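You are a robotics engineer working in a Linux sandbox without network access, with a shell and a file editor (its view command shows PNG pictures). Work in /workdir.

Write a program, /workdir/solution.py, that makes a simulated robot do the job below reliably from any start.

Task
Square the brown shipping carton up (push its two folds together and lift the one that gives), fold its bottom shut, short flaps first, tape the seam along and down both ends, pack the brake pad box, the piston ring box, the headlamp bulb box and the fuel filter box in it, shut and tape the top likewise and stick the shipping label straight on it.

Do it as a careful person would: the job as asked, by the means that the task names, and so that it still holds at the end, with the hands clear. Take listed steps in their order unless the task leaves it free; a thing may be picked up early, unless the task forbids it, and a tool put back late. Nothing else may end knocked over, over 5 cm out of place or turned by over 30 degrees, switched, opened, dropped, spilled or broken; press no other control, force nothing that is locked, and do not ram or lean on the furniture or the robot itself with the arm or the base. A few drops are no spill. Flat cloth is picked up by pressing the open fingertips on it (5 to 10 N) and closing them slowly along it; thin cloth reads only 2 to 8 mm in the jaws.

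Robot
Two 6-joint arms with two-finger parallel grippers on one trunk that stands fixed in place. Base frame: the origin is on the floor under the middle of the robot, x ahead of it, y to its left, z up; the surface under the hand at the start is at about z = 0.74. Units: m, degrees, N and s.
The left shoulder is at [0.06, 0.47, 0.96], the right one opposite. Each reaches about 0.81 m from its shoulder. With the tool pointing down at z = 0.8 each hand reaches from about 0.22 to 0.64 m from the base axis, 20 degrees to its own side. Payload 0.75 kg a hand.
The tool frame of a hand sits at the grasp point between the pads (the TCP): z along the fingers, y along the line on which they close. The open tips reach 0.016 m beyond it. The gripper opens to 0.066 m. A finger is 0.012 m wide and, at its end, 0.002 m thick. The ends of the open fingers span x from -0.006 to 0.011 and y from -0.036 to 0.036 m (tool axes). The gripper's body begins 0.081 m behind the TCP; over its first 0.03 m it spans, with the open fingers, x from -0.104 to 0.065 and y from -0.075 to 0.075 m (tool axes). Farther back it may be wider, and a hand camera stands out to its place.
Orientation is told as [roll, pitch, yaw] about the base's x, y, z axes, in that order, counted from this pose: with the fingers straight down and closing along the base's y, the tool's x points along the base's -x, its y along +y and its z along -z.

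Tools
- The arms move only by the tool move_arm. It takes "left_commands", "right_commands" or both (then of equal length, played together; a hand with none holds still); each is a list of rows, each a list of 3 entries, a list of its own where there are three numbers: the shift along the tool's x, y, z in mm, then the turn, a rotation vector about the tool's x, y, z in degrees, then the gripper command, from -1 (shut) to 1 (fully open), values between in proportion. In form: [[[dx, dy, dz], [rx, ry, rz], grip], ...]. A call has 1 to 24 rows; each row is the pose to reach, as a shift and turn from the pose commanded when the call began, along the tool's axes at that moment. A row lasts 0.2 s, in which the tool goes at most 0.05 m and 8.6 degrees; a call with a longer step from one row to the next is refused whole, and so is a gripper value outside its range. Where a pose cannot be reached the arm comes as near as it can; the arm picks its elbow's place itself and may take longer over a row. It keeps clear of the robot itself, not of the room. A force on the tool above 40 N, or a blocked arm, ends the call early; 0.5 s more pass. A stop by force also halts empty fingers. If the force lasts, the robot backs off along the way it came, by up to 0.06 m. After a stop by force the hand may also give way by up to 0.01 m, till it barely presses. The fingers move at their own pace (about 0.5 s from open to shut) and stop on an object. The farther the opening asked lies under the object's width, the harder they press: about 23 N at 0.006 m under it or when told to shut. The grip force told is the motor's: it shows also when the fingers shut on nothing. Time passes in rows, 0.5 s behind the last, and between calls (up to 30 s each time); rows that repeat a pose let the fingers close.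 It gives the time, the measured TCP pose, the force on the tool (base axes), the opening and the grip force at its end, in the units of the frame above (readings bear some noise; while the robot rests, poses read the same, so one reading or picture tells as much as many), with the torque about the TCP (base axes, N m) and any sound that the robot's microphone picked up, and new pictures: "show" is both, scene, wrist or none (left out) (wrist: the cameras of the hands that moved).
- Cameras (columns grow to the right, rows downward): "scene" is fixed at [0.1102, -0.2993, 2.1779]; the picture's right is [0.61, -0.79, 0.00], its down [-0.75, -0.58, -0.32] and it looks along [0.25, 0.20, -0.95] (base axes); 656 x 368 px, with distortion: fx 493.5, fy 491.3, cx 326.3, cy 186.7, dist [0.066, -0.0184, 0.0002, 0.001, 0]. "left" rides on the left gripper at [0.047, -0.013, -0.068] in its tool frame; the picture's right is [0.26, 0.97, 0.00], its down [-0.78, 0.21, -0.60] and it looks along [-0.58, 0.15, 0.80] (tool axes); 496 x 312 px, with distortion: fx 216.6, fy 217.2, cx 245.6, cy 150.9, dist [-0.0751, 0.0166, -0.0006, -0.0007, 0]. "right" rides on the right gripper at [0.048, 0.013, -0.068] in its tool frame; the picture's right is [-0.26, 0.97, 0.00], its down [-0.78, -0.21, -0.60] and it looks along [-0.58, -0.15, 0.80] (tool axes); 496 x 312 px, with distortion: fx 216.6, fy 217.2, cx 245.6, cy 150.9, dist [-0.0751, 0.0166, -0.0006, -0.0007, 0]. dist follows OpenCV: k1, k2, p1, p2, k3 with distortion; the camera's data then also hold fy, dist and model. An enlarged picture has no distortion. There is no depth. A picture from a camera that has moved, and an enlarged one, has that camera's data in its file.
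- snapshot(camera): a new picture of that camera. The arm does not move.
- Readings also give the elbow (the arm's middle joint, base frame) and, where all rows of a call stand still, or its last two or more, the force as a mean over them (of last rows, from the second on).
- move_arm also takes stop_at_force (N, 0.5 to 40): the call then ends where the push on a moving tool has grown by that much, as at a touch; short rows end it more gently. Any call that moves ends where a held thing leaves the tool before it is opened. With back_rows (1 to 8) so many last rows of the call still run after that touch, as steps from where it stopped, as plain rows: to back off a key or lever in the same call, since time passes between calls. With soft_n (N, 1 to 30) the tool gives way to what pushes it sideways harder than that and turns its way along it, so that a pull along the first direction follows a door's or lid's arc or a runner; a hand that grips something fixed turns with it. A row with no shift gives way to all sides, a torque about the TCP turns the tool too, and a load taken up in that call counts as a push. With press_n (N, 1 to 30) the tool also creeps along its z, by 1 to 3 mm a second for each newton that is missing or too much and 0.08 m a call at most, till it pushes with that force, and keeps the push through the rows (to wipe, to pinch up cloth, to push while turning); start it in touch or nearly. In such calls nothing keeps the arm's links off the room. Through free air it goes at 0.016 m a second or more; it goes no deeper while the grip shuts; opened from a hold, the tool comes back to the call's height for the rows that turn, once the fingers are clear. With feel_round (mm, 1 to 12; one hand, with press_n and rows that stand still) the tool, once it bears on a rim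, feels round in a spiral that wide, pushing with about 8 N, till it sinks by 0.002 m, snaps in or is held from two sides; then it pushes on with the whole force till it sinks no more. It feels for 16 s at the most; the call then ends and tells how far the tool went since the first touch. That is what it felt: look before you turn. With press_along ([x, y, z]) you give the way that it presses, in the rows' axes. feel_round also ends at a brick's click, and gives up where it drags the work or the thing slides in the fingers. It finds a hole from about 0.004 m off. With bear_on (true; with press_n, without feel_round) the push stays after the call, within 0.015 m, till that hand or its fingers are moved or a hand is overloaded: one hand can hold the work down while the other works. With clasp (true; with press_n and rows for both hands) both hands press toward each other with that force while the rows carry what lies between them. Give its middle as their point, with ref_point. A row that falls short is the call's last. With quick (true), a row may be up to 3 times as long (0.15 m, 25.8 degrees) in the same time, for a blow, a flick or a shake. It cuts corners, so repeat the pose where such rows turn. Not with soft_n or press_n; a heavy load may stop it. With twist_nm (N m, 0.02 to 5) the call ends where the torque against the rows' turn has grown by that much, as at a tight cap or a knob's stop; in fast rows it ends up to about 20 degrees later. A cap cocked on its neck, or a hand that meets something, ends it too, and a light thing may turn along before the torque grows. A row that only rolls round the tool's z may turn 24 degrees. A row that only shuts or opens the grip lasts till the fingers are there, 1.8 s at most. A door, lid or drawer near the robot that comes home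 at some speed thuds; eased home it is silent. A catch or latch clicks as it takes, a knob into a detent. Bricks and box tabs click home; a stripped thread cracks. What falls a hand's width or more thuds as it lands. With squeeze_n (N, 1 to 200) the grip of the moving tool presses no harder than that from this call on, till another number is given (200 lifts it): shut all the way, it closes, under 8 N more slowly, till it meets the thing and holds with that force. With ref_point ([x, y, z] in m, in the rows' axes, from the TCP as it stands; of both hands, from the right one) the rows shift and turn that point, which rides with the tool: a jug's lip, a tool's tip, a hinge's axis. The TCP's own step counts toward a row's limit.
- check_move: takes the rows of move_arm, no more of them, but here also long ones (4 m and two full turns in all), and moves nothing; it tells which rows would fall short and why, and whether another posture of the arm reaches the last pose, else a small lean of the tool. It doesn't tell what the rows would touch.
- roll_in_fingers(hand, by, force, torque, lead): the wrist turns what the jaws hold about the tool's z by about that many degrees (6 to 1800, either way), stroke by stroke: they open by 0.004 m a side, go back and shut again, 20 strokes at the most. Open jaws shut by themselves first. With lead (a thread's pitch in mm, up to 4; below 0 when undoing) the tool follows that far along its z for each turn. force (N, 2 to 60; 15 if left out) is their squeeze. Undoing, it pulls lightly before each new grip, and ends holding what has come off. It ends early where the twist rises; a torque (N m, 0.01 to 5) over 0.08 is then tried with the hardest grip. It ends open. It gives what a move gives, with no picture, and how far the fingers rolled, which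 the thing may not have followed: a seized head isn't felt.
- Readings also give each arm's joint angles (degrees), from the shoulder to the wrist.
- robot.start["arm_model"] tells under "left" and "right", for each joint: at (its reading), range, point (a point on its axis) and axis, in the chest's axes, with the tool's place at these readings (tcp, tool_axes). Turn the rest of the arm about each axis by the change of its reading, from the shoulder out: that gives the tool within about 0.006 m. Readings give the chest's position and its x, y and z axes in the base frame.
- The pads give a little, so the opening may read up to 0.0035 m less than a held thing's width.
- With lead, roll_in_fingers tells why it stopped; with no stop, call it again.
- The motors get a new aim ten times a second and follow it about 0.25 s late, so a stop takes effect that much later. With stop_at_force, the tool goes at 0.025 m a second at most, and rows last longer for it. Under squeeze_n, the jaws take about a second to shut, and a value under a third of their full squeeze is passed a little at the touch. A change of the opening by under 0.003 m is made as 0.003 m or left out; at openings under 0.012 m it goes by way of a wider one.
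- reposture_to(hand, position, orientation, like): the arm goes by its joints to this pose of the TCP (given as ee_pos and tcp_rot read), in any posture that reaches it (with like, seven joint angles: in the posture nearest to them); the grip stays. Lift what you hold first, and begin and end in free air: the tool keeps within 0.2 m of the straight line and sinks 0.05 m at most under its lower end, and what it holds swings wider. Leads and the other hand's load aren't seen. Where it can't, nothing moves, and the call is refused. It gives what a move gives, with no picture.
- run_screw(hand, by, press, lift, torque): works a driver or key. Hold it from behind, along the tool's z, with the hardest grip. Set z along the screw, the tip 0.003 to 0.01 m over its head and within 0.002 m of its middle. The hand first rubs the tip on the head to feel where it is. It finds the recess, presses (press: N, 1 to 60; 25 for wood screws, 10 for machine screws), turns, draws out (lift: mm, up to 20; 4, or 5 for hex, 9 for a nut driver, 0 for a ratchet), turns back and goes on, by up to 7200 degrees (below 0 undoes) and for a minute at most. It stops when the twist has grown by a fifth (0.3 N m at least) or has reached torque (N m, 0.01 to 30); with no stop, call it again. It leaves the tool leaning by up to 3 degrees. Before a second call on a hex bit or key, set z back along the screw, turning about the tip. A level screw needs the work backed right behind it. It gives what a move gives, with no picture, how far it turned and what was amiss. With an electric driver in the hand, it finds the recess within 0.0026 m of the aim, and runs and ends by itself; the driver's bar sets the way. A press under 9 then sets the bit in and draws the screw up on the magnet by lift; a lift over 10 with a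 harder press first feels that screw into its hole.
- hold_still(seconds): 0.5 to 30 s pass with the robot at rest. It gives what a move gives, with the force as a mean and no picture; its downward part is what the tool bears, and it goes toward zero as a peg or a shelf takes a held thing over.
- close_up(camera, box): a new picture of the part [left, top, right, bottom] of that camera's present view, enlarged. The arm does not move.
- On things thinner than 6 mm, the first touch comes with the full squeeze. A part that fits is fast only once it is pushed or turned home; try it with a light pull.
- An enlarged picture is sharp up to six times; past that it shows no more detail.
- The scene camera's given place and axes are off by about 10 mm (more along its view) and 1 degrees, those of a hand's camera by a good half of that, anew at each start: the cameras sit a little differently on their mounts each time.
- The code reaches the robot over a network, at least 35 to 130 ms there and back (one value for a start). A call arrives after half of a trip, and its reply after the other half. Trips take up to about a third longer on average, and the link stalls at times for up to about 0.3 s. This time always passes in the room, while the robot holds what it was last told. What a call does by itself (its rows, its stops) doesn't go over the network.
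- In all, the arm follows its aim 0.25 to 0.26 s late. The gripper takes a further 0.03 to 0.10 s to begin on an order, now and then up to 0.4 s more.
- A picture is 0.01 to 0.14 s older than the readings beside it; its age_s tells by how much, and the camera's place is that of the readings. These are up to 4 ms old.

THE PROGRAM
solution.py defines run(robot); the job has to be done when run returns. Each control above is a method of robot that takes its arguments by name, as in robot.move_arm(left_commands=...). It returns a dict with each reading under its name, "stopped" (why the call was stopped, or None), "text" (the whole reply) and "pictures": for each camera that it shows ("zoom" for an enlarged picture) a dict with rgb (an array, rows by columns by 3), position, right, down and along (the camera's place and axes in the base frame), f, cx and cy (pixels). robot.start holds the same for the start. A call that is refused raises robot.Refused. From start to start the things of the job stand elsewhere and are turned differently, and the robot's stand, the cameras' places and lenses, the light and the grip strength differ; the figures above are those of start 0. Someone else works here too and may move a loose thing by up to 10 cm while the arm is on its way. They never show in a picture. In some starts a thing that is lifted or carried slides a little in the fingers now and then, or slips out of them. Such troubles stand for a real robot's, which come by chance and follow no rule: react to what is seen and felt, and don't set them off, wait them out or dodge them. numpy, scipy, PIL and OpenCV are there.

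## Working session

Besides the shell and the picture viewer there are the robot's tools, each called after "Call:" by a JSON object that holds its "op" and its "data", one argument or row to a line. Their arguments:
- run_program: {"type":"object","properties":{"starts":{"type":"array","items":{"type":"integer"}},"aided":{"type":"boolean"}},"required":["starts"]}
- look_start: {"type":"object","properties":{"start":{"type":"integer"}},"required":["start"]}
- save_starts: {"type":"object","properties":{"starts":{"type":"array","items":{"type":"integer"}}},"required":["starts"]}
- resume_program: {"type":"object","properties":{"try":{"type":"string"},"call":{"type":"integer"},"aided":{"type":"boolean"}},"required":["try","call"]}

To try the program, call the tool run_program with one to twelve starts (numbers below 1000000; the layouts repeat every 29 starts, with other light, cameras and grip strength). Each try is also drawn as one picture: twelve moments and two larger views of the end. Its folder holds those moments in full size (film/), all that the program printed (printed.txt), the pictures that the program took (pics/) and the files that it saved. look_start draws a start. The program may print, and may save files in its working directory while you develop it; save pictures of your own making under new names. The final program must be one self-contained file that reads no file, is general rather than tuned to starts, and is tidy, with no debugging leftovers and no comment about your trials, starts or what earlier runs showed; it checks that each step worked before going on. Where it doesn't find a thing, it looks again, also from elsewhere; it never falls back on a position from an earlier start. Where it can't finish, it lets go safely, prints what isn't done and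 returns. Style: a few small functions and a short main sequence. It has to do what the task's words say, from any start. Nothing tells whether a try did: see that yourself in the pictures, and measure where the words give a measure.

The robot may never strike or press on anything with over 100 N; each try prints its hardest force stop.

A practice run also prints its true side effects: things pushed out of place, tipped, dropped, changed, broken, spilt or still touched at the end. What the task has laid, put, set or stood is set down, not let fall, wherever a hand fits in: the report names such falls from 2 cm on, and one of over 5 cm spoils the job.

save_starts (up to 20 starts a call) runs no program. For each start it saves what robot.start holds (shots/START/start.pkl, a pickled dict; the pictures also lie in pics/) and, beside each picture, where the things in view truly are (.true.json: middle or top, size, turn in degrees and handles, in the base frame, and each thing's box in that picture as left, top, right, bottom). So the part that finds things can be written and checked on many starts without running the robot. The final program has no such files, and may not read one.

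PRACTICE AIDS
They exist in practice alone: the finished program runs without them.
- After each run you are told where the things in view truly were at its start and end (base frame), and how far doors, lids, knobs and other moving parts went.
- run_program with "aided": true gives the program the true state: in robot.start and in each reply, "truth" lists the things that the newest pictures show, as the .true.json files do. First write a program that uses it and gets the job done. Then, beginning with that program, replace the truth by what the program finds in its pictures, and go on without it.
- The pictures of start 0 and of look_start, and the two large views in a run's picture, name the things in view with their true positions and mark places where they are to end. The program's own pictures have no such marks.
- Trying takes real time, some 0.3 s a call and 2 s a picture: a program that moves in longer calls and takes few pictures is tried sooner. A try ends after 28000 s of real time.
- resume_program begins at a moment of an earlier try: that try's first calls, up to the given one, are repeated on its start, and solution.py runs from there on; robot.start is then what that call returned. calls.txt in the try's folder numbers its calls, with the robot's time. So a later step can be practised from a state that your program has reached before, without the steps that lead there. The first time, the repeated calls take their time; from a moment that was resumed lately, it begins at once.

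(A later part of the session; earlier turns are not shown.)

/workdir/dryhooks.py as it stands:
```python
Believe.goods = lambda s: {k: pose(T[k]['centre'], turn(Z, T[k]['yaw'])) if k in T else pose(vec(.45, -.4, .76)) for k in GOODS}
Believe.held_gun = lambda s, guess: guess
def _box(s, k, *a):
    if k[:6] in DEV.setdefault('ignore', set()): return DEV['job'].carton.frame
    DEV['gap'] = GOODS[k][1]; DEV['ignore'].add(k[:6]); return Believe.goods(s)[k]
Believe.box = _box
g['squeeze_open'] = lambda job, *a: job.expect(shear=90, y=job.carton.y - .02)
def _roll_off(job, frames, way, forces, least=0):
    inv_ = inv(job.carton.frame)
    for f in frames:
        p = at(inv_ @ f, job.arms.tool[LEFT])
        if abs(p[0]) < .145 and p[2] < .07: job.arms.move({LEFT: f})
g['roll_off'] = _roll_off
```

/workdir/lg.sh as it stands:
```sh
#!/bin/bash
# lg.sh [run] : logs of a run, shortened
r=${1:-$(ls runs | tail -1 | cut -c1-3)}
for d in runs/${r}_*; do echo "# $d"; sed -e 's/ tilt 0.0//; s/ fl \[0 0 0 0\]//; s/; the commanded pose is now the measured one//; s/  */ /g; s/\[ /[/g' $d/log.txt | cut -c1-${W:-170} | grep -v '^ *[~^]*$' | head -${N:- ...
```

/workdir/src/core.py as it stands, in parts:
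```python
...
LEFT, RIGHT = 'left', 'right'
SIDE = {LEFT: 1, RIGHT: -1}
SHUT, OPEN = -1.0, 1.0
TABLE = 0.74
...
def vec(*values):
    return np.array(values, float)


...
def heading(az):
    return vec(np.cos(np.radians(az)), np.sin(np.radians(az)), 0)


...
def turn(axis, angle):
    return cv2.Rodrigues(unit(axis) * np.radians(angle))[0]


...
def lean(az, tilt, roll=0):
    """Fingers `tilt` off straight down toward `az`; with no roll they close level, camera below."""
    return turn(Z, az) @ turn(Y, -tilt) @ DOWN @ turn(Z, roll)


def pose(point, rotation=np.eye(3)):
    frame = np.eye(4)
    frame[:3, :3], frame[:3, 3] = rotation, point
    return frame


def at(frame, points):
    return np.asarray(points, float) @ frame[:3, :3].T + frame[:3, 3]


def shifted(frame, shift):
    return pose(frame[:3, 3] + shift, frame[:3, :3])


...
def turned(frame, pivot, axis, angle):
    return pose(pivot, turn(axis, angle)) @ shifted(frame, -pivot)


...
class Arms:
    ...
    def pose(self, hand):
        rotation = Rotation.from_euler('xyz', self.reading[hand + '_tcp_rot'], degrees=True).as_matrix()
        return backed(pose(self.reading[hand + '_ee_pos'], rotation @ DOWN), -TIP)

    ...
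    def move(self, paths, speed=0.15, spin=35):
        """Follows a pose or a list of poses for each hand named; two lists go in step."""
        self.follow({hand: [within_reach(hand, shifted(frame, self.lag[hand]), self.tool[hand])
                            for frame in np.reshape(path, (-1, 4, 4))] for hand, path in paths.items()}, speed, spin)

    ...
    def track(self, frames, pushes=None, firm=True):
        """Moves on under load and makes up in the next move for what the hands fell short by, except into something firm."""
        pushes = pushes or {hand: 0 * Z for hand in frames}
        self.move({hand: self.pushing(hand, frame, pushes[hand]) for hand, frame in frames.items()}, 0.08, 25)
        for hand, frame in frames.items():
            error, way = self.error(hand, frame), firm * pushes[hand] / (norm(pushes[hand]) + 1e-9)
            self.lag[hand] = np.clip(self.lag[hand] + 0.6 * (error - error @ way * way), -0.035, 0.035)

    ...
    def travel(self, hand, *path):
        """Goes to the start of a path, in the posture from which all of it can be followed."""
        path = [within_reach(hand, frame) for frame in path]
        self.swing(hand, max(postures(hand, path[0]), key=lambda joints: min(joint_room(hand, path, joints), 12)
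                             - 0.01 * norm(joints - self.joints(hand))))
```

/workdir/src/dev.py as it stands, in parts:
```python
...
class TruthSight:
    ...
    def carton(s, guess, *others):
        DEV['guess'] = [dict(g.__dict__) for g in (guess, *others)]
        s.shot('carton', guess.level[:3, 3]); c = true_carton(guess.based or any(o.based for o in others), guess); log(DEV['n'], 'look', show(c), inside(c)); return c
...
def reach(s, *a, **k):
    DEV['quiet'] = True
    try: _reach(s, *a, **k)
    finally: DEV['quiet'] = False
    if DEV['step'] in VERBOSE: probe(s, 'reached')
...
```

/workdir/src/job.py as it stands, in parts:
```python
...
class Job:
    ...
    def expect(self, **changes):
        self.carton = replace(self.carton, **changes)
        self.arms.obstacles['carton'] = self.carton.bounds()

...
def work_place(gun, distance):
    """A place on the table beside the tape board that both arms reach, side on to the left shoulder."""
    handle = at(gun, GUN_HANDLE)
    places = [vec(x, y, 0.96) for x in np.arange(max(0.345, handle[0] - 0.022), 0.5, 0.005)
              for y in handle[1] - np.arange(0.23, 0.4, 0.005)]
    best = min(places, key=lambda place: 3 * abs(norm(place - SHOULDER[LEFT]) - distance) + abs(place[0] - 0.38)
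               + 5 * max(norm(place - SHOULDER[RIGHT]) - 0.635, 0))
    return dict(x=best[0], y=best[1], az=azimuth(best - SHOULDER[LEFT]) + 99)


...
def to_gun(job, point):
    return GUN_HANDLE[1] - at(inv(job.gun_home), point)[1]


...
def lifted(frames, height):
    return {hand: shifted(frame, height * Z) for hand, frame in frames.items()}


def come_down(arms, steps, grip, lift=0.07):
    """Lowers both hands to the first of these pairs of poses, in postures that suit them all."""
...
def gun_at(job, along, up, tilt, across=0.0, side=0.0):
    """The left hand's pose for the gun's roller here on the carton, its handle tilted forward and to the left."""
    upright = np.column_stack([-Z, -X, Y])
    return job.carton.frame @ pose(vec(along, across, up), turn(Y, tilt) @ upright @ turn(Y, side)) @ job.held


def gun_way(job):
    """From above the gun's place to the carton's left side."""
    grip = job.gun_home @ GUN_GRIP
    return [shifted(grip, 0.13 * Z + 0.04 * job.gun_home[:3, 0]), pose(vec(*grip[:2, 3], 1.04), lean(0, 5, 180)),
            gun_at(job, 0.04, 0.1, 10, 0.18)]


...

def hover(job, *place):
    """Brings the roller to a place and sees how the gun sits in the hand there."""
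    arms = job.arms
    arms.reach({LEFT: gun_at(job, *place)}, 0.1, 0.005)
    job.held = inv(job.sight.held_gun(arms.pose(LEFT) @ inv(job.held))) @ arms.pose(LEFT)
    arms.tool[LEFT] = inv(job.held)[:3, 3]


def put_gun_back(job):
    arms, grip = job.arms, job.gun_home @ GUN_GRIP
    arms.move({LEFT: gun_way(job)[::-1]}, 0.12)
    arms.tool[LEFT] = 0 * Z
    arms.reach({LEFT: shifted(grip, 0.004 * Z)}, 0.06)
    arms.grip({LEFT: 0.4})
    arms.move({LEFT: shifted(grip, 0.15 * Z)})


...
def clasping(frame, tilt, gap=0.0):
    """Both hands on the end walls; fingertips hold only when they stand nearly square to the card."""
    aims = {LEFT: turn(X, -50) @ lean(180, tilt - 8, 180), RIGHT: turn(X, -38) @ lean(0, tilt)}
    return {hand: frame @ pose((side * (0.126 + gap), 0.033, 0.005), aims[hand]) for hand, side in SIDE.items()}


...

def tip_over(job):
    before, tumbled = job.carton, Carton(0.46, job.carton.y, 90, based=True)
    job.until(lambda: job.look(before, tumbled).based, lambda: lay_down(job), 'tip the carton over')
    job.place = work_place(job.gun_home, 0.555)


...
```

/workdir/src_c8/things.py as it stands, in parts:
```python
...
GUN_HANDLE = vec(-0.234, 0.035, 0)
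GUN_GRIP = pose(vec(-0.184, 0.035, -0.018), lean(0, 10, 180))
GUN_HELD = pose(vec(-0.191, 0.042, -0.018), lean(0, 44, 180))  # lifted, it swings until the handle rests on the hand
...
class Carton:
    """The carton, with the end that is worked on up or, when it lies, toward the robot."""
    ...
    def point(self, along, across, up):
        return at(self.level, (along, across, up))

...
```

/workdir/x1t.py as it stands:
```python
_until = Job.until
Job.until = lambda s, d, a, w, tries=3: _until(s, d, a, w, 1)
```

View /workdir/v/m.png

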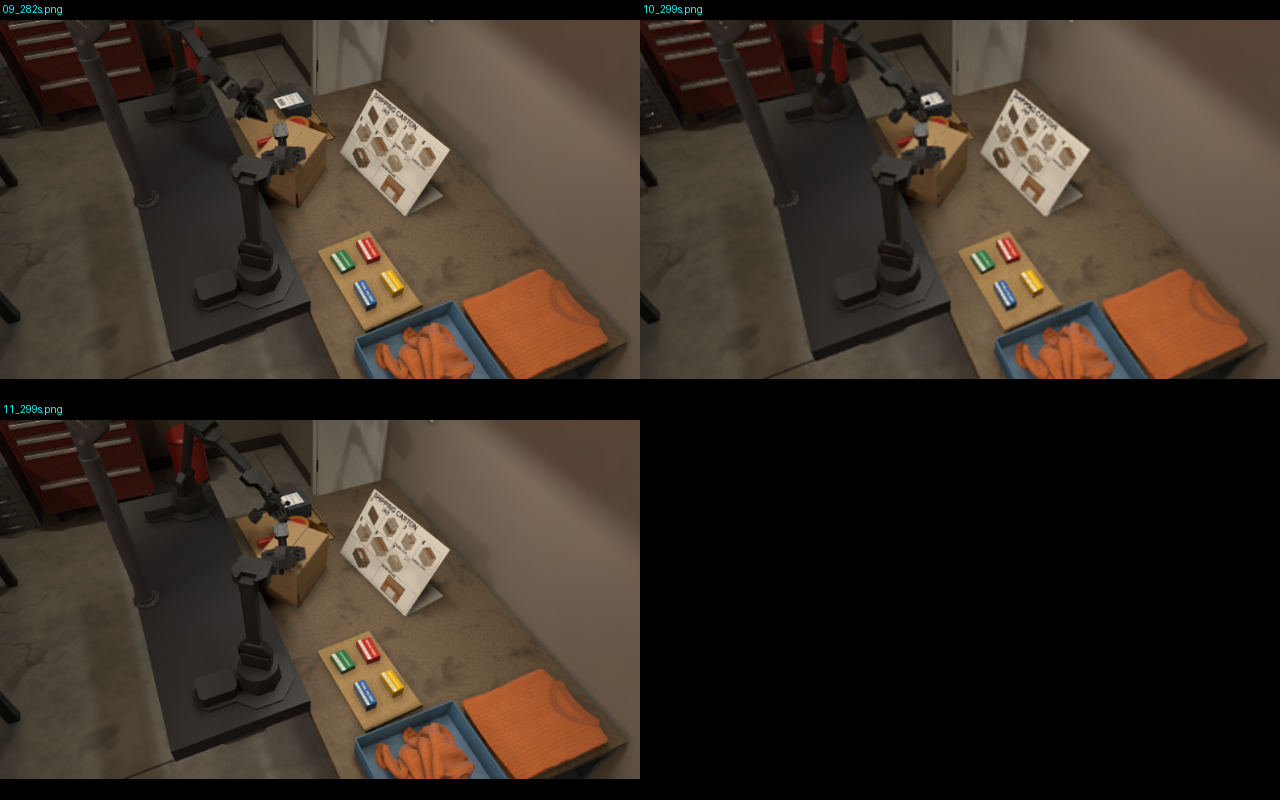

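```bash
cd /workdir && python3 - <<'E'
s=open('src/job.py').read()
a=s.index('def gun_way('); b=s.index('def hover(')
s=s[:a]+'''def gun_grip(job):
    """The left hand's pose on the lying gun, leant off the carton as far as the hand's width calls for."""
    grip, room = job.gun_home @ GUN_GRIP, to_gun(job, job.carton.point(0.124, 0.089, 0))
    return turned(grip, grip[:3, 3], job.gun_home[:3, 0], -np.interp(room, (0.068, 0.096), (15, 0)))


def gun_way(job):
    """From above the gun's place to the carton's left side."""
    grip = gun_grip(job)
    return [shifted(grip, 0.13 * Z + 0.04 * job.gun_home[:3, 0]), pose(vec(*grip[:2, 3], 1.04), lean(0, 5, 180)),
            gun_at(job, 0.04, 0.1, 10, 0.18)]


def take_gun(job):
    """Lifts the handle in a light grip, so that it swings to its stop on the hand, and only then grips hard."""
    arms, grip, job.held = job.arms, gun_grip(job), GUN_HELD
    way = gun_way(job)
    arms.grip({LEFT: OPEN}, 1)
    arms.travel(LEFT, shifted(grip, 0.12 * Z), grip, *way)
    arms.reach({LEFT: shifted(grip, 0.05 * Z)})
    arms.reach({LEFT: grip}, 0.06)
    arms.grip({LEFT: SHUT}, 7, squeeze_n=10)
    arms.move({LEFT: [shifted(grip, 0.07 * Z + 0.012 * job.gun_home[:3, 0]), way[0]]}, 0.08)
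    arms.grip({LEFT: SHUT}, 4, squeeze_n=200)
    arms.tool[LEFT] = inv(job.held)[:3, 3]
    arms.move({LEFT: way[1:]}, 0.12)


'''+s[b:]
s=s.replace("""    arms, grip = job.arms, job.gun_home @ GUN_GRIP
    arms.move({LEFT: gun_way(job)[::-1]}, 0.12)""","""    arms, grip = job.arms, gun_grip(job)
    arms.move({LEFT: gun_way(job)[::-1]}, 0.12)""")
s=s.replace("for y in handle[1] - np.arange(0.23, 0.4, 0.005)]","for y in handle[1] - np.arange(0.235, 0.4, 0.005)]")
open('src/job.py','w').write(s)
E
./b.py -r 125:15 6 -v tape_seam -s
```

```text
resume 125_start15 call 175
```

Call:
{"op": "resume_program", "data": {
  "try": "125_start15",
  "call": 175,
  "aided": true
}}

```text
start 15: the program ran to its end; ended at 549 s after 255 calls; force stops 0; side effects: none; picture: runs/126_start15/film.png
truly, at the start (base frame, m): brake pad box middle [0.449, -0.461, 0.764], turned -91.0 degrees; brown shipping carton inside top [0.301, -0.066, 0.828], turned -87.0 degrees; piston ring box middle [0.349, -0.467, 0.76], turned -84.0 degrees; headlamp bulb box middle [0.458, -0.611, 0.769], turned -86.0 degrees; fuel filter box middle [0.358, -0.617, 0.768], turned -89.0 degrees; shipping label middle [0.468, 0.368, 0.824], turned -87.0 degrees; brown shipping carton left bottom flap middle [0.254, -0.033, 0.749], turned to 0.0 degrees (shut 90.0, open 0.0); brown shipping carton left wall middle [0.344, -0.029, 0.749], turned to 2.0 degrees (shut 90.0, open 0.0); brown shipping carton front bottom flap middle [0.252, -0.069, 0.742], turned to 0.0 degrees (shut 90.0, open 0.0); brown shipping carton left top flap middle [0.434, -0.025, 0.749], turned to 0.0 degrees (shut 90.0, open 0.0); brown shipping carton front top flap middle [0.439, -0.06, 0.742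], turned to 0.0 degrees (shut 90.0, open 0.0); brown shipping carton back bottom flap middle [0.26, -0.238, 0.752], turned to 0.0 degrees (shut 90.0, open 0.0); brown shipping carton back wall middle [0.354, -0.234, 0.752], turned to 178.0 degrees (shut 90.0, open 0.0); brown shipping carton back top flap middle [0.447, -0.229, 0.752], turned to 0.0 degrees (shut 90.0, open 0.0); red tape gun middle [0.415, 0.218, 0.778], turned 3.0 degrees; spares board middle [0.404, -0.549, 0.75], turned -177.0 degrees
truly, at the end (base frame, m): brown shipping carton middle [0.397, -0.124, 0.876], turned -94.0 degrees; brake pad box middle [0.449, -0.461, 0.764], turned -91.0 degrees; brown shipping carton inside top [0.483, -0.129, 0.921], turned -94.0 degrees; piston ring box middle [0.349, -0.467, 0.76], turned -84.0 degrees; headlamp bulb box middle [0.458, -0.611, 0.769], turned -86.0 degrees; fuel filter box middle [0.358, -0.617, 0.768], turned -89.0 degrees; shipping label middle [0.468, 0.368, 0.824], turned -87.0 degrees; brown shipping carton left bottom flap middle [0.487, -0.054, 0.922], turned to 92.1 degrees (shut 90.0, open 0.0); brown shipping carton left wall middle [0.491, -0.011, 0.876], turned to 87.9 degrees (shut 90.0, open 0.0); brown shipping carton front bottom flap middle [0.44, -0.126, 0.927], turned to 90.0 degrees (shut 90.0, open 0.0); brown shipping carton back bottom flap middle [0.526, -0.138, 0.927], turned to 90.0 degrees (shut 90.0, open 0.0); brown shipping carton back wall middle [0.569, -0.141, 0.876], turned to 92.1 degrees (shut 90.0, open 0.0); red tape gun middle [0.436, 0.214, 0.778], turned -10.0 degrees; orange work t-shirt middle [0.432, -0.893, 0.788], its own corners (two of the hem, then the upper outer ends) [[0.431, -0.765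, 0.754], [0.457, -0.901, 0.746], [0.31, -0.79, 0.745], [0.497, -0.814, 0.745]], the middle of its top edge [0.403, -1.022, 0.749], 13% lying open; brown shipping carton right bottom flap middle [0.479, -0.211, 0.923], turned to 89.7 degrees (shut 90.0, open 0.0); brown shipping carton front top flap middle [0.397, -0.124, 0.783], turned to 1.0 degrees (shut 90.0, open 0.0)
truly, parts that move: brown shipping carton left bottom flap turns from 90 (shut) to 0 (open) degrees: 0 at the start, 0 to 100.7 on the way, 92.1 at the end; brown shipping carton left wall turns from 90 (shut) to 0 (open) degrees: 2 at the start, 2 to 92.1 on the way, 87.9 at the end; brown shipping carton front bottom flap turns from 90 (shut) to 0 (open) degrees: 0 at the start, -46.4 to 90.4 on the way, 90 at the end; brown shipping carton left top flap turns from 90 (shut) to 0 (open) degrees: 0 at the start, 0 to 0.1 on the way, 0.1 at the end; brown shipping carton front top flap turns from 90 (shut) to 0 (open) degrees: 0 at the start, -4.3 to 4.5 on the way, 1 at the end; brown shipping carton back bottom flap turns from 90 (shut) to 0 (open) degrees: 0 at the start, -44.7 to 90.3 on the way, 90 at the end; brown shipping carton back wall turns from 90 (shut) to 0 (open) degrees: 178 at the start, 87.9 to 178 on the way, 92.1 at the end; brown shipping carton back top flap turns from 90 (shut) to 0 (open) degrees: 0 at the start, -2.2 to 1.5 on the way, 1.5 at the end
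```

```bash
cd /workdir; N=250 W=190 ./lg.sh | sed -e 's/ F\[.*d\[[^]]*\]//; s/ est \[[^]]*\]//; s/(0.*GUN/GUN/'
```

```text
# runs/126_start15
== 6 take_gun call 176 t=282.0
== 7 tape_seam call 192 t=314.5
 195 reached GUN [50 -9 92] lean 15 side 1 piv 45 tw 3 
 202 reached GUN [36 -1 95] lean 20 side 0 piv 45 tw 3 
 204 GUN [43 0 64] lean 19 side 0 piv 45 tw 4 rip
 206 GUN [42 3 64] lean 18 side -0 piv 44 tw 3 
 208 GUN [42 2 63] lean 17 side 0 piv 45 tw 3 
 210 GUN [58 7 64] lean 15 side -1 piv 45 tw 3 rip
 212 GUN [84 1 64] lean 12 side -0 piv 46 tw 3 rip
 214 GUN [111 2 64] lean 12 side -1 piv 45 tw 3 
 216 GUN [150 10 45] lean 10 side -4 piv 45 tw 3 
 218 GUN [162 9 37] lean 12 side -3 piv 45 tw 2 
 220 GUN [162 9 37] lean 12 side -3 piv 45 tw 2 
 222 GUN [163 8 37] lean 11 side -2 piv 45 tw 3 
 225 reached GUN [161 10 37] lean 12 side -3 piv 45 tw 2 
 227 GUN [164 11 38] lean 11 side -3 piv 45 tw 3 
 230 reached GUN [156 8 25] lean 59 side 1 piv 44 tw 2 
 235 reached GUN [163 4 19] lean 58 side 2 piv 43 tw 3 
 237 GUN [137 4 18] lean 58 side 2 piv 44 tw 3 
 239 GUN [137 5 19] lean 58 side 2 piv 44 tw 4 rip
 241 GUN [138 6 18] lean 57 side 1 piv 43 tw 5 
 243 GUN [138 6 13] lean 56 side 1 piv 42 tw 6 
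 245 GUN [138 6 -11] lean 55 side 1 piv 43 tw 6 rip
 247 GUN [138 6 -11] lean 55 side 1 piv 43 tw 6 
 249 GUN [137 8 -4] lean 56 side 1 piv 43 tw 6 
 251 GUN [138 6 16] lean 55 side 0 piv 43 tw 7 rip
 253 GUN [137 3 32] lean 55 side 1 piv 43 tw 7 rip
 255 GUN [131 3 59] lean 57 side 1 piv 43 tw 7 rip
 257 GUN [108 3 71] lean 58 side -0 piv 44 tw 7 
 259 GUN [128 5 76] lean 52 side 2 piv 44 tw 7 
 262 reached GUN [61 -12 106] lean 6 side 3 piv 48 tw 6 
 269 reached GUN [46 0 92] lean 10 side 1 piv 48 tw 6 
 271 GUN [48 6 64] lean 9 side -1 piv 47 tw 6 snap, rip
 273 GUN [46 4 64] lean 10 side -0 piv 48 tw 5 
 275 GUN [33 6 64] lean 5 side -0 piv 48 tw 5 rip
 277 GUN [2 9 65] lean 3 side -2 piv 47 tw 5 rip
 279 GUN [-15 4 65] lean -1 side -1 piv 48 tw 6 rip
 281 GUN [-37 2 64] lean -0 side -0 piv 48 tw 6 rip
 283 GUN [-57 2 64] lean -0 side -0 piv 48 tw 6 rip
 285 GUN [-71 2 65] lean -1 side -1 piv 49 tw 6 
 287 GUN [-99 4 64] lean 0 side 0 piv 48 tw 5 rip
 289 GUN [-114 5 64] lean -0 side -0 piv 47 tw 6 
 291 GUN [-153 14 46] lean 2 side -0 piv 49 tw 5 
 293 GUN [-168 7 38] lean 2 side 2 piv 49 tw 5 snap
 296 reached GUN [-175 1 32] lean -2 side 5 piv 49 tw 5 
 301 reached GUN [-160 7 22] lean -4 side 2 piv 48 tw 5 
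 303 GUN [-135 5 21] lean -5 side 1 piv 49 tw 3 
 305 GUN [-135 1 15] lean -4 side 1 piv 49 tw 2 rip
 307 GUN [-135 1 18] lean -3 side 2 piv 49 tw -0 
 309 GUN [-134 1 9] lean -3 side 1 piv 49 tw -1 rip
 311 GUN [-136 3 -35] lean -3 side 0 piv 50 tw -1 
 313 GUN [-134 3 9] lean -2 side 1 piv 49 tw -1 
 315 GUN [-134 5 2] lean -3 side 2 piv 50 tw -1 
 317 GUN [-135 5 18] lean -2 side 2 piv 50 tw -1 rip
 319 GUN [-133 4 43] lean -2 side 3 piv 49 tw -1 
 321 GUN [-75 -9 71] lean -9 side 5 piv 49 tw 2 rip
 323 GUN [-117 10 79] lean -2 side 4 piv 49 tw 3 
 325 GUN [-71 107 101] lean 2 side -1 piv 49 tw 3 snap
 327 GUN [-72 109 101] lean 3 side -2 piv 49 tw 2 
== 8 put_gun_back call 327 t=397.6
== 9 tip_over call 335 t=414.2
339 look (0.341,-0.025) az 40 sh 88 fl [90 94 90 90] 
372 look (0.483,-0.131) az 86 sh 88 fl [90 93 90 90] 
401 look (0.484,-0.133) az 87 sh 88 fl [0 92 90 90] 
430 look (0.483,-0.133) az 86 sh 88 fl [90 92 90 90] 
job)
 File "solution.py", line 956, in tip_over
 job.until(lambda: job.look(before, tumbled).based, lambda: lay_down(job), 'tip the carton over')
 File "solution.py", line 497, in until
 raise Trouble(f'could not {what}')
<run_path>.Trouble: could not tip the carton over
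== end call 430 t 548.6
```

```bash
cd /workdir && ./b.py -r 126:15 9 -v tip_over -l 9 -x x1t.py; grep -n "def clasping" -A22 src_c8/job.py
```

```text
resume 126_start15 call 335
436:def clasping(frame, tilt, gap=0.0):
437-    """Both hands on the end walls; fingertips hold only when they stand nearly square to the card."""
438-    aims = {LEFT: turn(X, -50) @ lean(180, tilt - 8, 180), RIGHT: turn(X, -38) @ lean(0, tilt)}
439-    return {hand: frame @ pose((side * (0.126 + gap), 0.025, 0.005), aims[hand]) for hand, side in SIDE.items()}
440-
441-
442-def lay_down(job):
443-    """Clasps the taped carton by its end walls and lays it down with its open end toward the robot."""
444-    arms, first = job.arms, job.carton.frame
445-    goal = Carton(0.44, at(job.gun_home, GUN_HANDLE)[1] - 0.31, 90, lying=True, based=True)
446-    middle, last = replace(goal, x=0.42, lying=False, based=False).frame, goal.level @ pose(0 * Z, turn(X, 90))
447-    way = [(first, 74)] * 2 + [(shifted(blend(first, middle, share), 0.02 * Z), 74 + 12 * share) for share in (0, 0.3, 0.6, 1)]
448-    way += [(shifted(blend(middle, last, share), (0.02 + 0.03 * np.sin(np.pi * share)) * Z), 86) for share in (0.2, 0.4, 0.6, 0.8)]
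449-    way += [(shifted(last, height * Z), 80) for height in (0.015, 0, -0.008)]
450-    come_down(arms, [clasping(first, 74, 0.025), *(clasping(*step) for step in way)], OPEN, 0.09)
451-    arms.move(clasping(first, 74), 0.04)
452-    for frame, tilt in way:
453-        arms.track(clasping(frame, tilt), {hand: -9 * side * frame[:3, 0] for hand, side in SIDE.items()})
454-    arms.move(clasping(*way[-1]), 0.05)
455-    arms.shift({hand: 0.025 * side * Y for hand, side in SIDE.items()}, 0.05)
456-    arms.move(lifted(clasping(last, 60, 0.04), 0.13))
457-    job.carton = goal
458-    job.expect()
```

Call:
{"op": "resume_program", "data": {
  "try": "126_start15",
  "call": 335,
  "aided": true
}}

```text
start 15: the program ran to its end; ended at 479 s after 58 calls; force stops 1, the hardest at 40 N; side effects: none; picture: runs/127_start15/film.png
truly, at the start (base frame, m): brake pad box middle [0.449, -0.461, 0.764], turned -91.0 degrees; brown shipping carton inside top [0.301, -0.066, 0.828], turned -87.0 degrees; piston ring box middle [0.349, -0.467, 0.76], turned -84.0 degrees; headlamp bulb box middle [0.458, -0.611, 0.769], turned -86.0 degrees; fuel filter box middle [0.358, -0.617, 0.768], turned -89.0 degrees; shipping label middle [0.468, 0.368, 0.824], turned -87.0 degrees; brown shipping carton left bottom flap middle [0.254, -0.033, 0.749], turned to 0.0 degrees (shut 90.0, open 0.0); brown shipping carton left wall middle [0.344, -0.029, 0.749], turned to 2.0 degrees (shut 90.0, open 0.0); brown shipping carton front bottom flap middle [0.252, -0.069, 0.742], turned to 0.0 degrees (shut 90.0, open 0.0); brown shipping carton left top flap middle [0.434, -0.025, 0.749], turned to 0.0 degrees (shut 90.0, open 0.0); brown shipping carton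 front top flap middle [0.439, -0.06, 0.742], turned to 0.0 degrees (shut 90.0, open 0.0); brown shipping carton back bottom flap middle [0.26, -0.238, 0.752], turned to 0.0 degrees (shut 90.0, open 0.0); brown shipping carton back wall middle [0.354, -0.234, 0.752], turned to 178.0 degrees (shut 90.0, open 0.0); brown shipping carton back top flap middle [0.447, -0.229, 0.752], turned to 0.0 degrees (shut 90.0, open 0.0); red tape gun middle [0.415, 0.218, 0.778], turned 3.0 degrees; spares board middle [0.404, -0.549, 0.75], turned -177.0 degrees
truly, at the end (base frame, m): brown shipping carton middle [0.396, -0.125, 0.876], turned -95.0 degrees; brake pad box middle [0.449, -0.461, 0.764], turned -91.0 degrees; brown shipping carton inside top [0.482, -0.133, 0.921], turned -95.0 degrees; piston ring box middle [0.349, -0.467, 0.76], turned -84.0 degrees; headlamp bulb box middle [0.458, -0.611, 0.769], turned -86.0 degrees; fuel filter box middle [0.358, -0.617, 0.768], turned -89.0 degrees; shipping label middle [0.468, 0.368, 0.824], turned -87.0 degrees; brown shipping carton left bottom flap middle [0.491, -0.051, 0.921], turned to 93.0 degrees (shut 90.0, open 0.0); brown shipping carton front bottom flap middle [0.43, -0.128, 0.953], turned to 53.0 degrees (shut 90.0, open 0.0); brown shipping carton back bottom flap middle [0.535, -0.131, 0.953], turned to 52.9 degrees (shut 90.0, open 0.0); brown shipping carton left top flap middle [0.494, -0.008, 0.787], turned to 0.1 degrees (shut 90.0, open 0.0); red tape gun middle [0.408, 0.173, 0.778], turned 11.0 degrees; brown shipping carton right bottom flap middle [0.474, -0.208, 0.924], turned to 89.1 degrees (shut 90.0, open 0.0); orange work t-shirt middle [0.432, -0.893, 0.788], its own corners (two of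 the hem, then the upper outer ends) [[0.431, -0.765, 0.754], [0.457, -0.901, 0.746], [0.31, -0.79, 0.745], [0.497, -0.814, 0.745]], the middle of its top edge [0.403, -1.022, 0.749], 13% lying open; brown shipping carton front top flap middle [0.396, -0.125, 0.783], turned to -0.4 degrees (shut 90.0, open 0.0); laundry basket middle [0.415, -0.895, 0.782], turned -90.0 degrees
truly, parts that move: brown shipping carton left bottom flap turns from 90 (shut) to 0 (open) degrees: 0 at the start, 0 to 93.4 on the way, 93 at the end; brown shipping carton left wall turns from 90 (shut) to 0 (open) degrees: 2 at the start, 2 to 2 on the way, 2 at the end; brown shipping carton front bottom flap turns from 90 (shut) to 0 (open) degrees: 0 at the start, 0 to 90.4 on the way, 53 at the end; brown shipping carton left top flap turns from 90 (shut) to 0 (open) degrees: 0 at the start, 0 to 0.1 on the way, 0.1 at the end; brown shipping carton front top flap turns from 90 (shut) to 0 (open) degrees: 0 at the start, -1.8 to 1.3 on the way, -0.4 at the end; brown shipping carton back bottom flap turns from 90 (shut) to 0 (open) degrees: 0 at the start, 0 to 90.3 on the way, 52.9 at the end; brown shipping carton back wall turns from 90 (shut) to 0 (open) degrees: 178 at the start, 87.9 to 178 on the way, 87.9 at the end; brown shipping carton back top flap turns from 90 (shut) to 0 (open) degrees: 0 at the start, -1.2 to 0.7 on the way, 0.6 at the end
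```

```bash
cd /workdir; N=250 W=190 ./lg.sh | sed -e 's/ fl \[.*//'
```

```text
# runs/127_start15
== 9 tip_over call 336 t=415.7
339 look (0.340,-0.023) az 41 sh 88
 341 L [164 168 8] F[0 0 -4] g66 R [-583 -644 133] F[0 1 1] g66 (0.340,-0.023) az 41 sh 88
 351 reached L [151 33 58] F[-5 7 1] g66 R [-152 32 61] F[0 1 2] g66 (0.339,-0.022) az 41 sh 88
 353 reached L [151 33 6] F[-1 3 2] g66 R [-152 30 6] F[-1 -1 3] g66 
 355 L [140 34 -8] F[6 -8 -5] g66 R [-122 30 5] F[-6 -3 3] g66 (0.334,-0.029) az 41 sh 88
 357 R [-123 30 5] F[-13 -3 3] g66 (0.334,-0.027) az 40 sh 90
 359 (0.334,-0.026) az 40 sh 91
 361 L [135 36 24] F[12 -1 -4] g66 R [-125 30 18] F[-11 1 -5] g66 (0.337,-0.025) az 39 sh 92 tilt 3.9 z 0.898
 363 L [137 33 27] F[14 -7 -5] g66 R [-129 28 27] F[-7 4 -6] g66 (0.365,-0.051) az 53 sh 92 tilt 3.2 z 0.905
 365 L [137 29 27] F[10 -7 -6] g66 R [-131 29 29] F[-12 2 4] g66 (0.389,-0.083) az 69 sh 92 tilt 4.0 z 0.905
 367 L [135 24 27] F[9 -5 -7] g66 R [-134 31 26] F[-13 4 2] g66 (0.419,-0.123) az 90 sh 92 tilt 6.2 z 0.905
 369 L [134 30 40] F[12 0 -4] g66 R [-135 29 36] F[-11 1 -3] g66 (0.422,-0.123) az 91 sh 92 tilt 13.5 z 0.904
 371 L [132 36 58] F[14 5 0] g66 R [-136 29 50] F[-12 0 -4] g66 (0.437,-0.124) az 89 sh 92 tilt 17.0 z 0.909
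 373 L [131 40 62] F[15 6 3] g66 R [-136 28 56] F[-11 5 4] g66 (0.452,-0.125) az 87 sh 92 tilt 16.4 z 0.904
 375 L [133 45 34] F[15 7 4] g66 R [-133 32 37] F[-11 4 7] g65 (0.469,-0.126) az 87 sh 92 tilt 2.2 z 0.881
 377 L [133 41 14] F[12 7 8] g65 R [-131 24 5] F[-10 4 9] g65 (0.480,-0.130) az 86 sh 92
 379 L [133 41 -1] F[12 1 15] g65 R [-131 24 -11] F[-10 3 8] g65 (0.480,-0.129) az 86 sh 92
 381 L [132 40 -1] F[15 2 28] g66 R [-131 25 -21] F[-10 4 11] g65 (0.482,-0.129) az 85 sh 92
 383 L [133 40 -1] F[6 -2 39] g66 R [-130 29 -30] F[-1 0 2] g66 (0.484,-0.129) az 84 sh 92
 NOTE 384 stopped in row 1 (left hand): the force on the tool passed its limit at 40 N (the readings are from after the stop)
 385 
 387 L [137 40 -1] F[-5 -8 -4] g66 R [-134 29 -28] F[1 -5 -5] g66 (0.483,-0.130) az 85 sh 92
 389 L [152 41 2] F[-4 -9 -5] g66 R [-149 27 -23] F[2 -6 -5] g66 
 391 L [171 51 112] F[1 4 -3] g66 R [-166 21 110] F[1 1 -4] g66 
393 look (0.483,-0.130) az 86 sh 88
 File "solution.py", line 1271, in <lambda>
 Job.until = lambda s, d, a, w, tries=3: _until(s, d, a, w, 1)
 File "solution.py", line 497, in until
 raise Trouble(f'could not {what}')
<run_path>.Trouble: could not tip the carton over
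== end call 393 t 478.9
```

```bash
cd /workdir && python3 - <<'E'
s=open('src/job.py').read()
s=s.replace('''    """Both hands on the end walls; fingertips hold only when they stand nearly square to the card."""''','''    """Fingertips square on both end walls, and near one side, so that the carton's weight helps to turn it."""''')
s=s.replace("(side * (0.126 + gap), 0.033, 0.005)","(side * (0.126 + gap), 0.058, -0.004)")
s=s.replace("(0.02 + 0.03 * np.sin(np.pi * share)) * Z), 86)","(0.02 + 0.045 * np.sin(np.pi * share)) * Z), 86)")
s=s.replace("*(clasping(*step) for step in way)], OPEN, 0.09)","*(clasping(*step) for step in way)], SHUT, 0.09)")
s=s.replace("for height in (0.015, 0, -0.008)]","for height in (0.015, 0.003, -0.003)]")
open('src/job.py','w').write(s)
E
python3 dry2.py 15 25 28 13 27 2>&1 | grep -E "tip_over|stand_up|long|gun|tape"; ./b.py -r 126:15 9 -v tip_over,pack -s
```

```text
take_gun: l hits handle x5: 3@28 3@27 3@25 3@13
tape_seam: l leans x4: 8@25 7@15 6@13 4@27
put_gun_back: l hits handle x5: -1@28 -1@27 -1@25 -1@15
tip_over: r limit q4 x1: -1@15
fold_long_flaps: r leans x3: 19@27 16@28 9@25
fold_long_flaps: r jump x1: 33@28
take_gun: l limit q5 x1: 1@28
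put_gun_back: l limit q5 x1: 1@28
tip_over: l limit q5 x1: 0@28
tip_over: l hits gun x1: -1@13
resume 126_start15 call 335
```

Call:
{"op": "resume_program", "data": {
  "try": "126_start15",
  "call": 335,
  "aided": true
}}

```text
start 15: the program ran to its end; ended at 592 s after 123 calls; force stops 0; side effects: none; picture: runs/128_start15/film.png
truly, at the start (base frame, m): brake pad box middle [0.449, -0.461, 0.764], turned -91.0 degrees; brown shipping carton inside top [0.301, -0.066, 0.828], turned -87.0 degrees; piston ring box middle [0.349, -0.467, 0.76], turned -84.0 degrees; headlamp bulb box middle [0.458, -0.611, 0.769], turned -86.0 degrees; fuel filter box middle [0.358, -0.617, 0.768], turned -89.0 degrees; shipping label middle [0.468, 0.368, 0.824], turned -87.0 degrees; brown shipping carton left bottom flap middle [0.254, -0.033, 0.749], turned to 0.0 degrees (shut 90.0, open 0.0); brown shipping carton left wall middle [0.344, -0.029, 0.749], turned to 2.0 degrees (shut 90.0, open 0.0); brown shipping carton front bottom flap middle [0.252, -0.069, 0.742], turned to 0.0 degrees (shut 90.0, open 0.0); brown shipping carton left top flap middle [0.434, -0.025, 0.749], turned to 0.0 degrees (shut 90.0, open 0.0); brown shipping carton front top flap middle [0.439, -0.06, 0.742], turned to 0.0 degrees (shut 90.0, open 0.0); brown shipping carton back bottom flap middle [0.26, -0.238, 0.752], turned to 0.0 degrees (shut 90.0, open 0.0); brown shipping carton back wall middle [0.354, -0.234, 0.752], turned to 178.0 degrees (shut 90.0, open 0.0); brown shipping carton back top flap middle [0.447, -0.229, 0.752], turned to 0.0 degrees (shut 90.0, open 0.0); red tape gun middle [0.415, 0.218, 0.778], turned 3.0 degrees; spares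 board middle [0.404, -0.549, 0.75], turned -177.0 degrees
truly, at the end (base frame, m): brown shipping carton middle [0.398, -0.1, 0.888], turned -118.0 degrees; brake pad box middle [0.449, -0.461, 0.764], turned -91.0 degrees; piston ring box middle [0.349, -0.467, 0.76], turned -84.0 degrees; headlamp bulb box middle [0.458, -0.611, 0.769], turned -86.0 degrees; fuel filter box middle [0.358, -0.617, 0.768], turned -89.0 degrees; shipping label middle [0.468, 0.368, 0.824], turned -87.0 degrees; brown shipping carton left top flap middle [0.345, 0.064, 0.906], turned to -1.4 degrees (shut 90.0, open 0.0); brown shipping carton back top flap middle [0.222, -0.014, 0.855], turned to -1.2 degrees (shut 90.0, open 0.0); brown shipping carton left wall middle [0.393, 0.037, 0.835], turned to 87.7 degrees (shut 90.0, open 0.0); brown shipping carton front top flap middle [0.347, -0.072, 0.962], turned to 1.4 degrees (shut 90.0, open 0.0); orange work t-shirt middle [0.432, -0.893, 0.788], its own corners (two of the hem, then the upper outer ends) [[0.431, -0.765, 0.754], [0.457, -0.901, 0.746], [0.31, -0.79, 0.745], [0.497, -0.814, 0.745]], the middle of its top edge [0.403, -1.022, 0.749], 13% lying open; laundry basket middle [0.415, -0.895, 0.782], turned -90.0 degrees; brown shipping carton back wall middle [0.274, -0.041, 0.782], turned to 92.3 degrees (shut 90.0, open 0.0); brown shipping carton left bottom flap middle [0.399, -0.015, 0.799], turned to 89.6 degrees (shut 90.0, open 0.0); red tape gun middle [0.395, 0.187, 0.778], turned 8.0 degrees; brown shipping carton right top flap middle [0.231, -0.152, 0.906], turned to 0.9 degrees (shut 90.0, open 0.0)
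truly, parts that move: brown shipping carton left bottom flap turns from 90 (shut) to 0 (open) degrees: 0 at the start, 0 to 93.4 on the way, 89.6 at the end; brown shipping carton left wall turns from 90 (shut) to 0 (open) degrees: 2 at the start, 2 to 90 on the way, 87.7 at the end; brown shipping carton front bottom flap turns from 90 (shut) to 0 (open) degrees: 0 at the start, 0 to 53.3 on the way, 51.6 at the end; brown shipping carton left top flap turns from 90 (shut) to 0 (open) degrees: 0 at the start, -4.6 to 0.9 on the way, -1.4 at the end; brown shipping carton front top flap turns from 90 (shut) to 0 (open) degrees: 0 at the start, 0 to 11.9 on the way, 1.4 at the end; brown shipping carton back bottom flap turns from 90 (shut) to 0 (open) degrees: 0 at the start, 0 to 55 on the way, 52.3 at the end; brown shipping carton back wall turns from 90 (shut) to 0 (open) degrees: 178 at the start, 90 to 178 on the way, 92.3 at the end; brown shipping carton back top flap turns from 90 (shut) to 0 (open) degrees: 0 at the start, -1.2 to 0.9 on the way, -1.2 at the end
```

```bash
cd /workdir; N=250 W=190 ./lg.sh | sed -e 's/ F\[[^]]*\]//g'
```

```text
# runs/128_start15
== 9 tip_over call 336 t=415.7
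340 look (0.340,-0.023) az 41 sh 88 fl [90 93 53 53] 
 342 L [164 168 8] g0 R [-583 -644 134] g0 (0.340,-0.023) az 41 sh 88 fl [91 93 53 53] 
 353 reached L [151 58 49] g0 R [-151 57 51] g0 (0.339,-0.022) az 41 sh 88 fl [90 93 53 53] 
 355 reached L [150 59 -2] g0 R [-153 54 -4] g0 (0.339,-0.023) az 41 sh 88 fl [90 93 53 53] 
 357 L [139 57 -13] g0 R [-121 57 -4] g0 (0.335,-0.029) az 42 sh 89 fl [90 93 53 53] 
 359 R [-119 58 -4] g0 (0.333,-0.028) az 41 sh 88 fl [90 93 53 53] 
 361 L [139 57 -9] g0 (0.332,-0.028) az 41 sh 88 tilt 0.8 z 0.878 fl [90 93 53 53] 
 363 L [139 59 12] g0 R [-119 58 9] g0 (0.332,-0.029) az 40 sh 88 tilt 5.9 z 0.889 fl [90 93 53 53] 
 365 L [140 57 18] g0 R [-122 54 17] g0 (0.359,-0.056) az 54 sh 88 tilt 8.4 z 0.893 fl [90 93 53 53] 
 367 L [140 53 18] g0 R [-124 55 22] g0 (0.385,-0.088) az 70 sh 88 tilt 9.9 z 0.893 fl [90 93 53 53] 
 369 L [139 49 16] g0 R [-127 58 15] g0 (0.420,-0.128) az 90 sh 88 tilt 7.6 z 0.894 fl [90 93 53 53] 
 371 L [136 51 44] g0 R [-129 54 45] g0 (0.417,-0.127) az 92 sh 88 tilt 19.4 z 0.906 fl [90 93 53 53] 
 373 L [135 48 72] g0 R [-130 41 70] g0 (0.423,-0.129) az 89 sh 88 tilt 37.8 z 0.911 fl [90 93 53 53] 
 375 L [133 11 142] g0 R [-131 -7 130] g0 (0.398,-0.127) az 86 sh 88 lying tilt 8.4 z 0.895 fl [90 92 52 53] 
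 377 L [137 -9 115] g0 R [-126 -30 114] g0 (0.395,-0.130) az 85 sh 88 lying tilt 9.8 z 0.871 fl [90 92 52 53] 
 379 L [137 -26 85] g0 R [-124 -50 80] g0 (0.400,-0.131) az 85 sh 88 lying tilt 25.6 z 0.842 fl [90 91 52 53] 
 381 L [136 -39 68] g0 R [-125 -60 64] g0 (0.388,-0.129) az 84 sh 88 lying tilt 38.4 z 0.841 fl [89 91 52 52] 
 383 L [136 -44 61] g0 R [-125 -65 55] g0 (0.383,-0.127) az 84 sh 88 lying tilt 44.4 z 0.839 fl [89 91 52 52] 
 385 L [137 -48 -2] g0 R [-124 -69 1] g0 (0.373,-0.126) az 85 sh 92 tilt 38.5 z 0.837 fl [1 0 1 2] 
 387 L [147 -37 -4] g0 R [-143 -69 5] g0 (0.373,-0.126) az 86 sh 92 tilt 38.2 z 0.835 fl [1 0 1 2] 
 389 L [171 -44 113] g0 R [-162 -75 129] g0 
392 look (0.373,-0.126) az 86 sh 92 based tilt 38.2 z 0.835 fl [0 0 1 1] 
== 10 stand_up call 392 t=472.7
395 look (0.373,-0.126) az 86 sh 92 based tilt 38.3 z 0.835 fl [0 0 1 1] 
== 11 spread call 395 t=474.0
397 look (0.373,-0.126) az 86 sh 92 based tilt 38.3 z 0.835 fl [0 0 1 1] 
418 look (0.341,-0.110) az 60 sh 92 based tilt 35.0 z 0.833 fl [1 -1 0 1] 
437 look (0.335,-0.080) az 62 sh 92 based tilt 37.7 z 0.835 fl [1 -2 1 0] 
458 look (0.336,-0.070) az 62 sh 92 based tilt 37.6 z 0.835 fl [1 -1 1 -1] 
ob.until(lambda: in_place(job), lambda: carry_and_spread(job), 'put the carton in place with its long flaps spread')
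 File "solution.py", line 497, in until
 raise Trouble(f'could not {what}')
<run_path>.Trouble: could not put the carton in place with its long flaps spread
== end call 458 t 591.6
```

```bash
cd /workdir && python3 - <<'E'
s=open('src/job.py').read()
a=s.index('def clasping('); b=s.index('def tip_over(')
s=s[:a]+'''def clasping(middle, az, roll, tilt, gap=0.0):
    """Both hands on the end walls; fingertips hold only when they stand nearly square to the card."""
    aims = {LEFT: turn(X, -50) @ lean(180, tilt - 8, 180), RIGHT: turn(X, -38) @ lean(0, tilt)}
    return {hand: pose(middle, turn(Z, az) @ turn(X, roll)) @ pose(side * (0.126 + gap) * X, aims[hand]) for hand, side in SIDE.items()}


def lay_down(job):
    """Clasps the taped carton near one side, so that it swings over when lifted, and lays it down open end first."""
    arms, az, first = job.arms, job.carton.az, job.carton.point(0, 0.058, 0)
    goal = Carton(0.44, at(job.gun_home, GUN_HANDLE)[1] - 0.32, 90, lying=True, based=True)
    shift = vec(0.39, goal.y, first[2]) - first
    way = [(first, az, 0, 74)] * 2
    way += [(first + share * shift + 0.02 * Z, az + share * (90 - az), 0, 74 + 12 * share) for share in (0, 0.3, 0.6, 1)]
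    way += [(vec(x, goal.y, TABLE + height), 90, roll, tilt) for x, height, roll, tilt in (
        (0.405, 0.175, 18, 86), (0.42, 0.192, 36, 86), (0.43, 0.205, 52, 86), (0.44, 0.215, 62, 86),
        (0.44, 0.185, 62, 84), (0.44, 0.16, 62, 80), (0.44, 0.147, 62, 80), (0.44, 0.142, 62, 80))]
    come_down(arms, [clasping(*way[0], 0.025), *(clasping(*step) for step in way)], SHUT, 0.09)
    arms.move(clasping(*way[0]), 0.04)
    for step in way:
        arms.track(clasping(*step), {hand: -9 * side * heading(step[1]) for hand, side in SIDE.items()})
    arms.move(clasping(*way[-1]), 0.05)
    arms.shift({hand: vec(0, 0.02 * side, 0.008) for hand, side in SIDE.items()}, 0.05)
    arms.move(lifted(clasping(*way[-1][:3], 60, 0.04), 0.1))
    job.carton = goal
    job.expect()


'''+s[b:]
open('src/job.py','w').write(s)
E
python3 dry2.py 15 25 28 13 27 3 8 2>&1 | grep -E "tip_over|stand_up|long|gun|tape"; ./b.py -v tip_over -s
```

```text
take_gun: l hits handle x7: 4@28 4@27 4@13 4@8
tape_seam: l leans x4: 8@25 7@15 6@13 4@27
put_gun_back: l hits handle x7: 0@28 0@27 0@25 0@15
tip_over: r hits stand x7: -4@28 -4@27 -4@25 -4@15
tip_over: r limit q4 x2: 0@15 -1@13
stand_up: r limit q4 x2: 0@15 -1@13
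fold_long_flaps: r leans x4: 19@27 16@28 15@8 9@25
fold_long_flaps: r jump x2: 33@28 31@8
take_gun: l limit q5 x1: 1@28
put_gun_back: l limit q5 x1: 1@28
tip_over: l limit q5 x1: 0@28
```

```bash
cd /workdir && sed -i 's/job.carton.point(0, 0.058, 0)/job.carton.point(0, 0.06, 0.004)/; s/way = \[(first, az, 0, 74)\] \* 2/way = [(first, az, 0, 72)] * 2/; s/0, 74 + 12 \* share) for share in (0, 0.3/0, 72 + 14 * share) for share in (0, 0.3/; s/lean(180, tilt - 8, 180)/lean(180, tilt - 6, 180)/' src/job.py && python3 dry2.py 15 25 28 2>&1 | grep -E "tip_over|stand_up"; ./b.py -v tip_over -s
```

```text
tip_over: l limit q5 x1: 0@28
```

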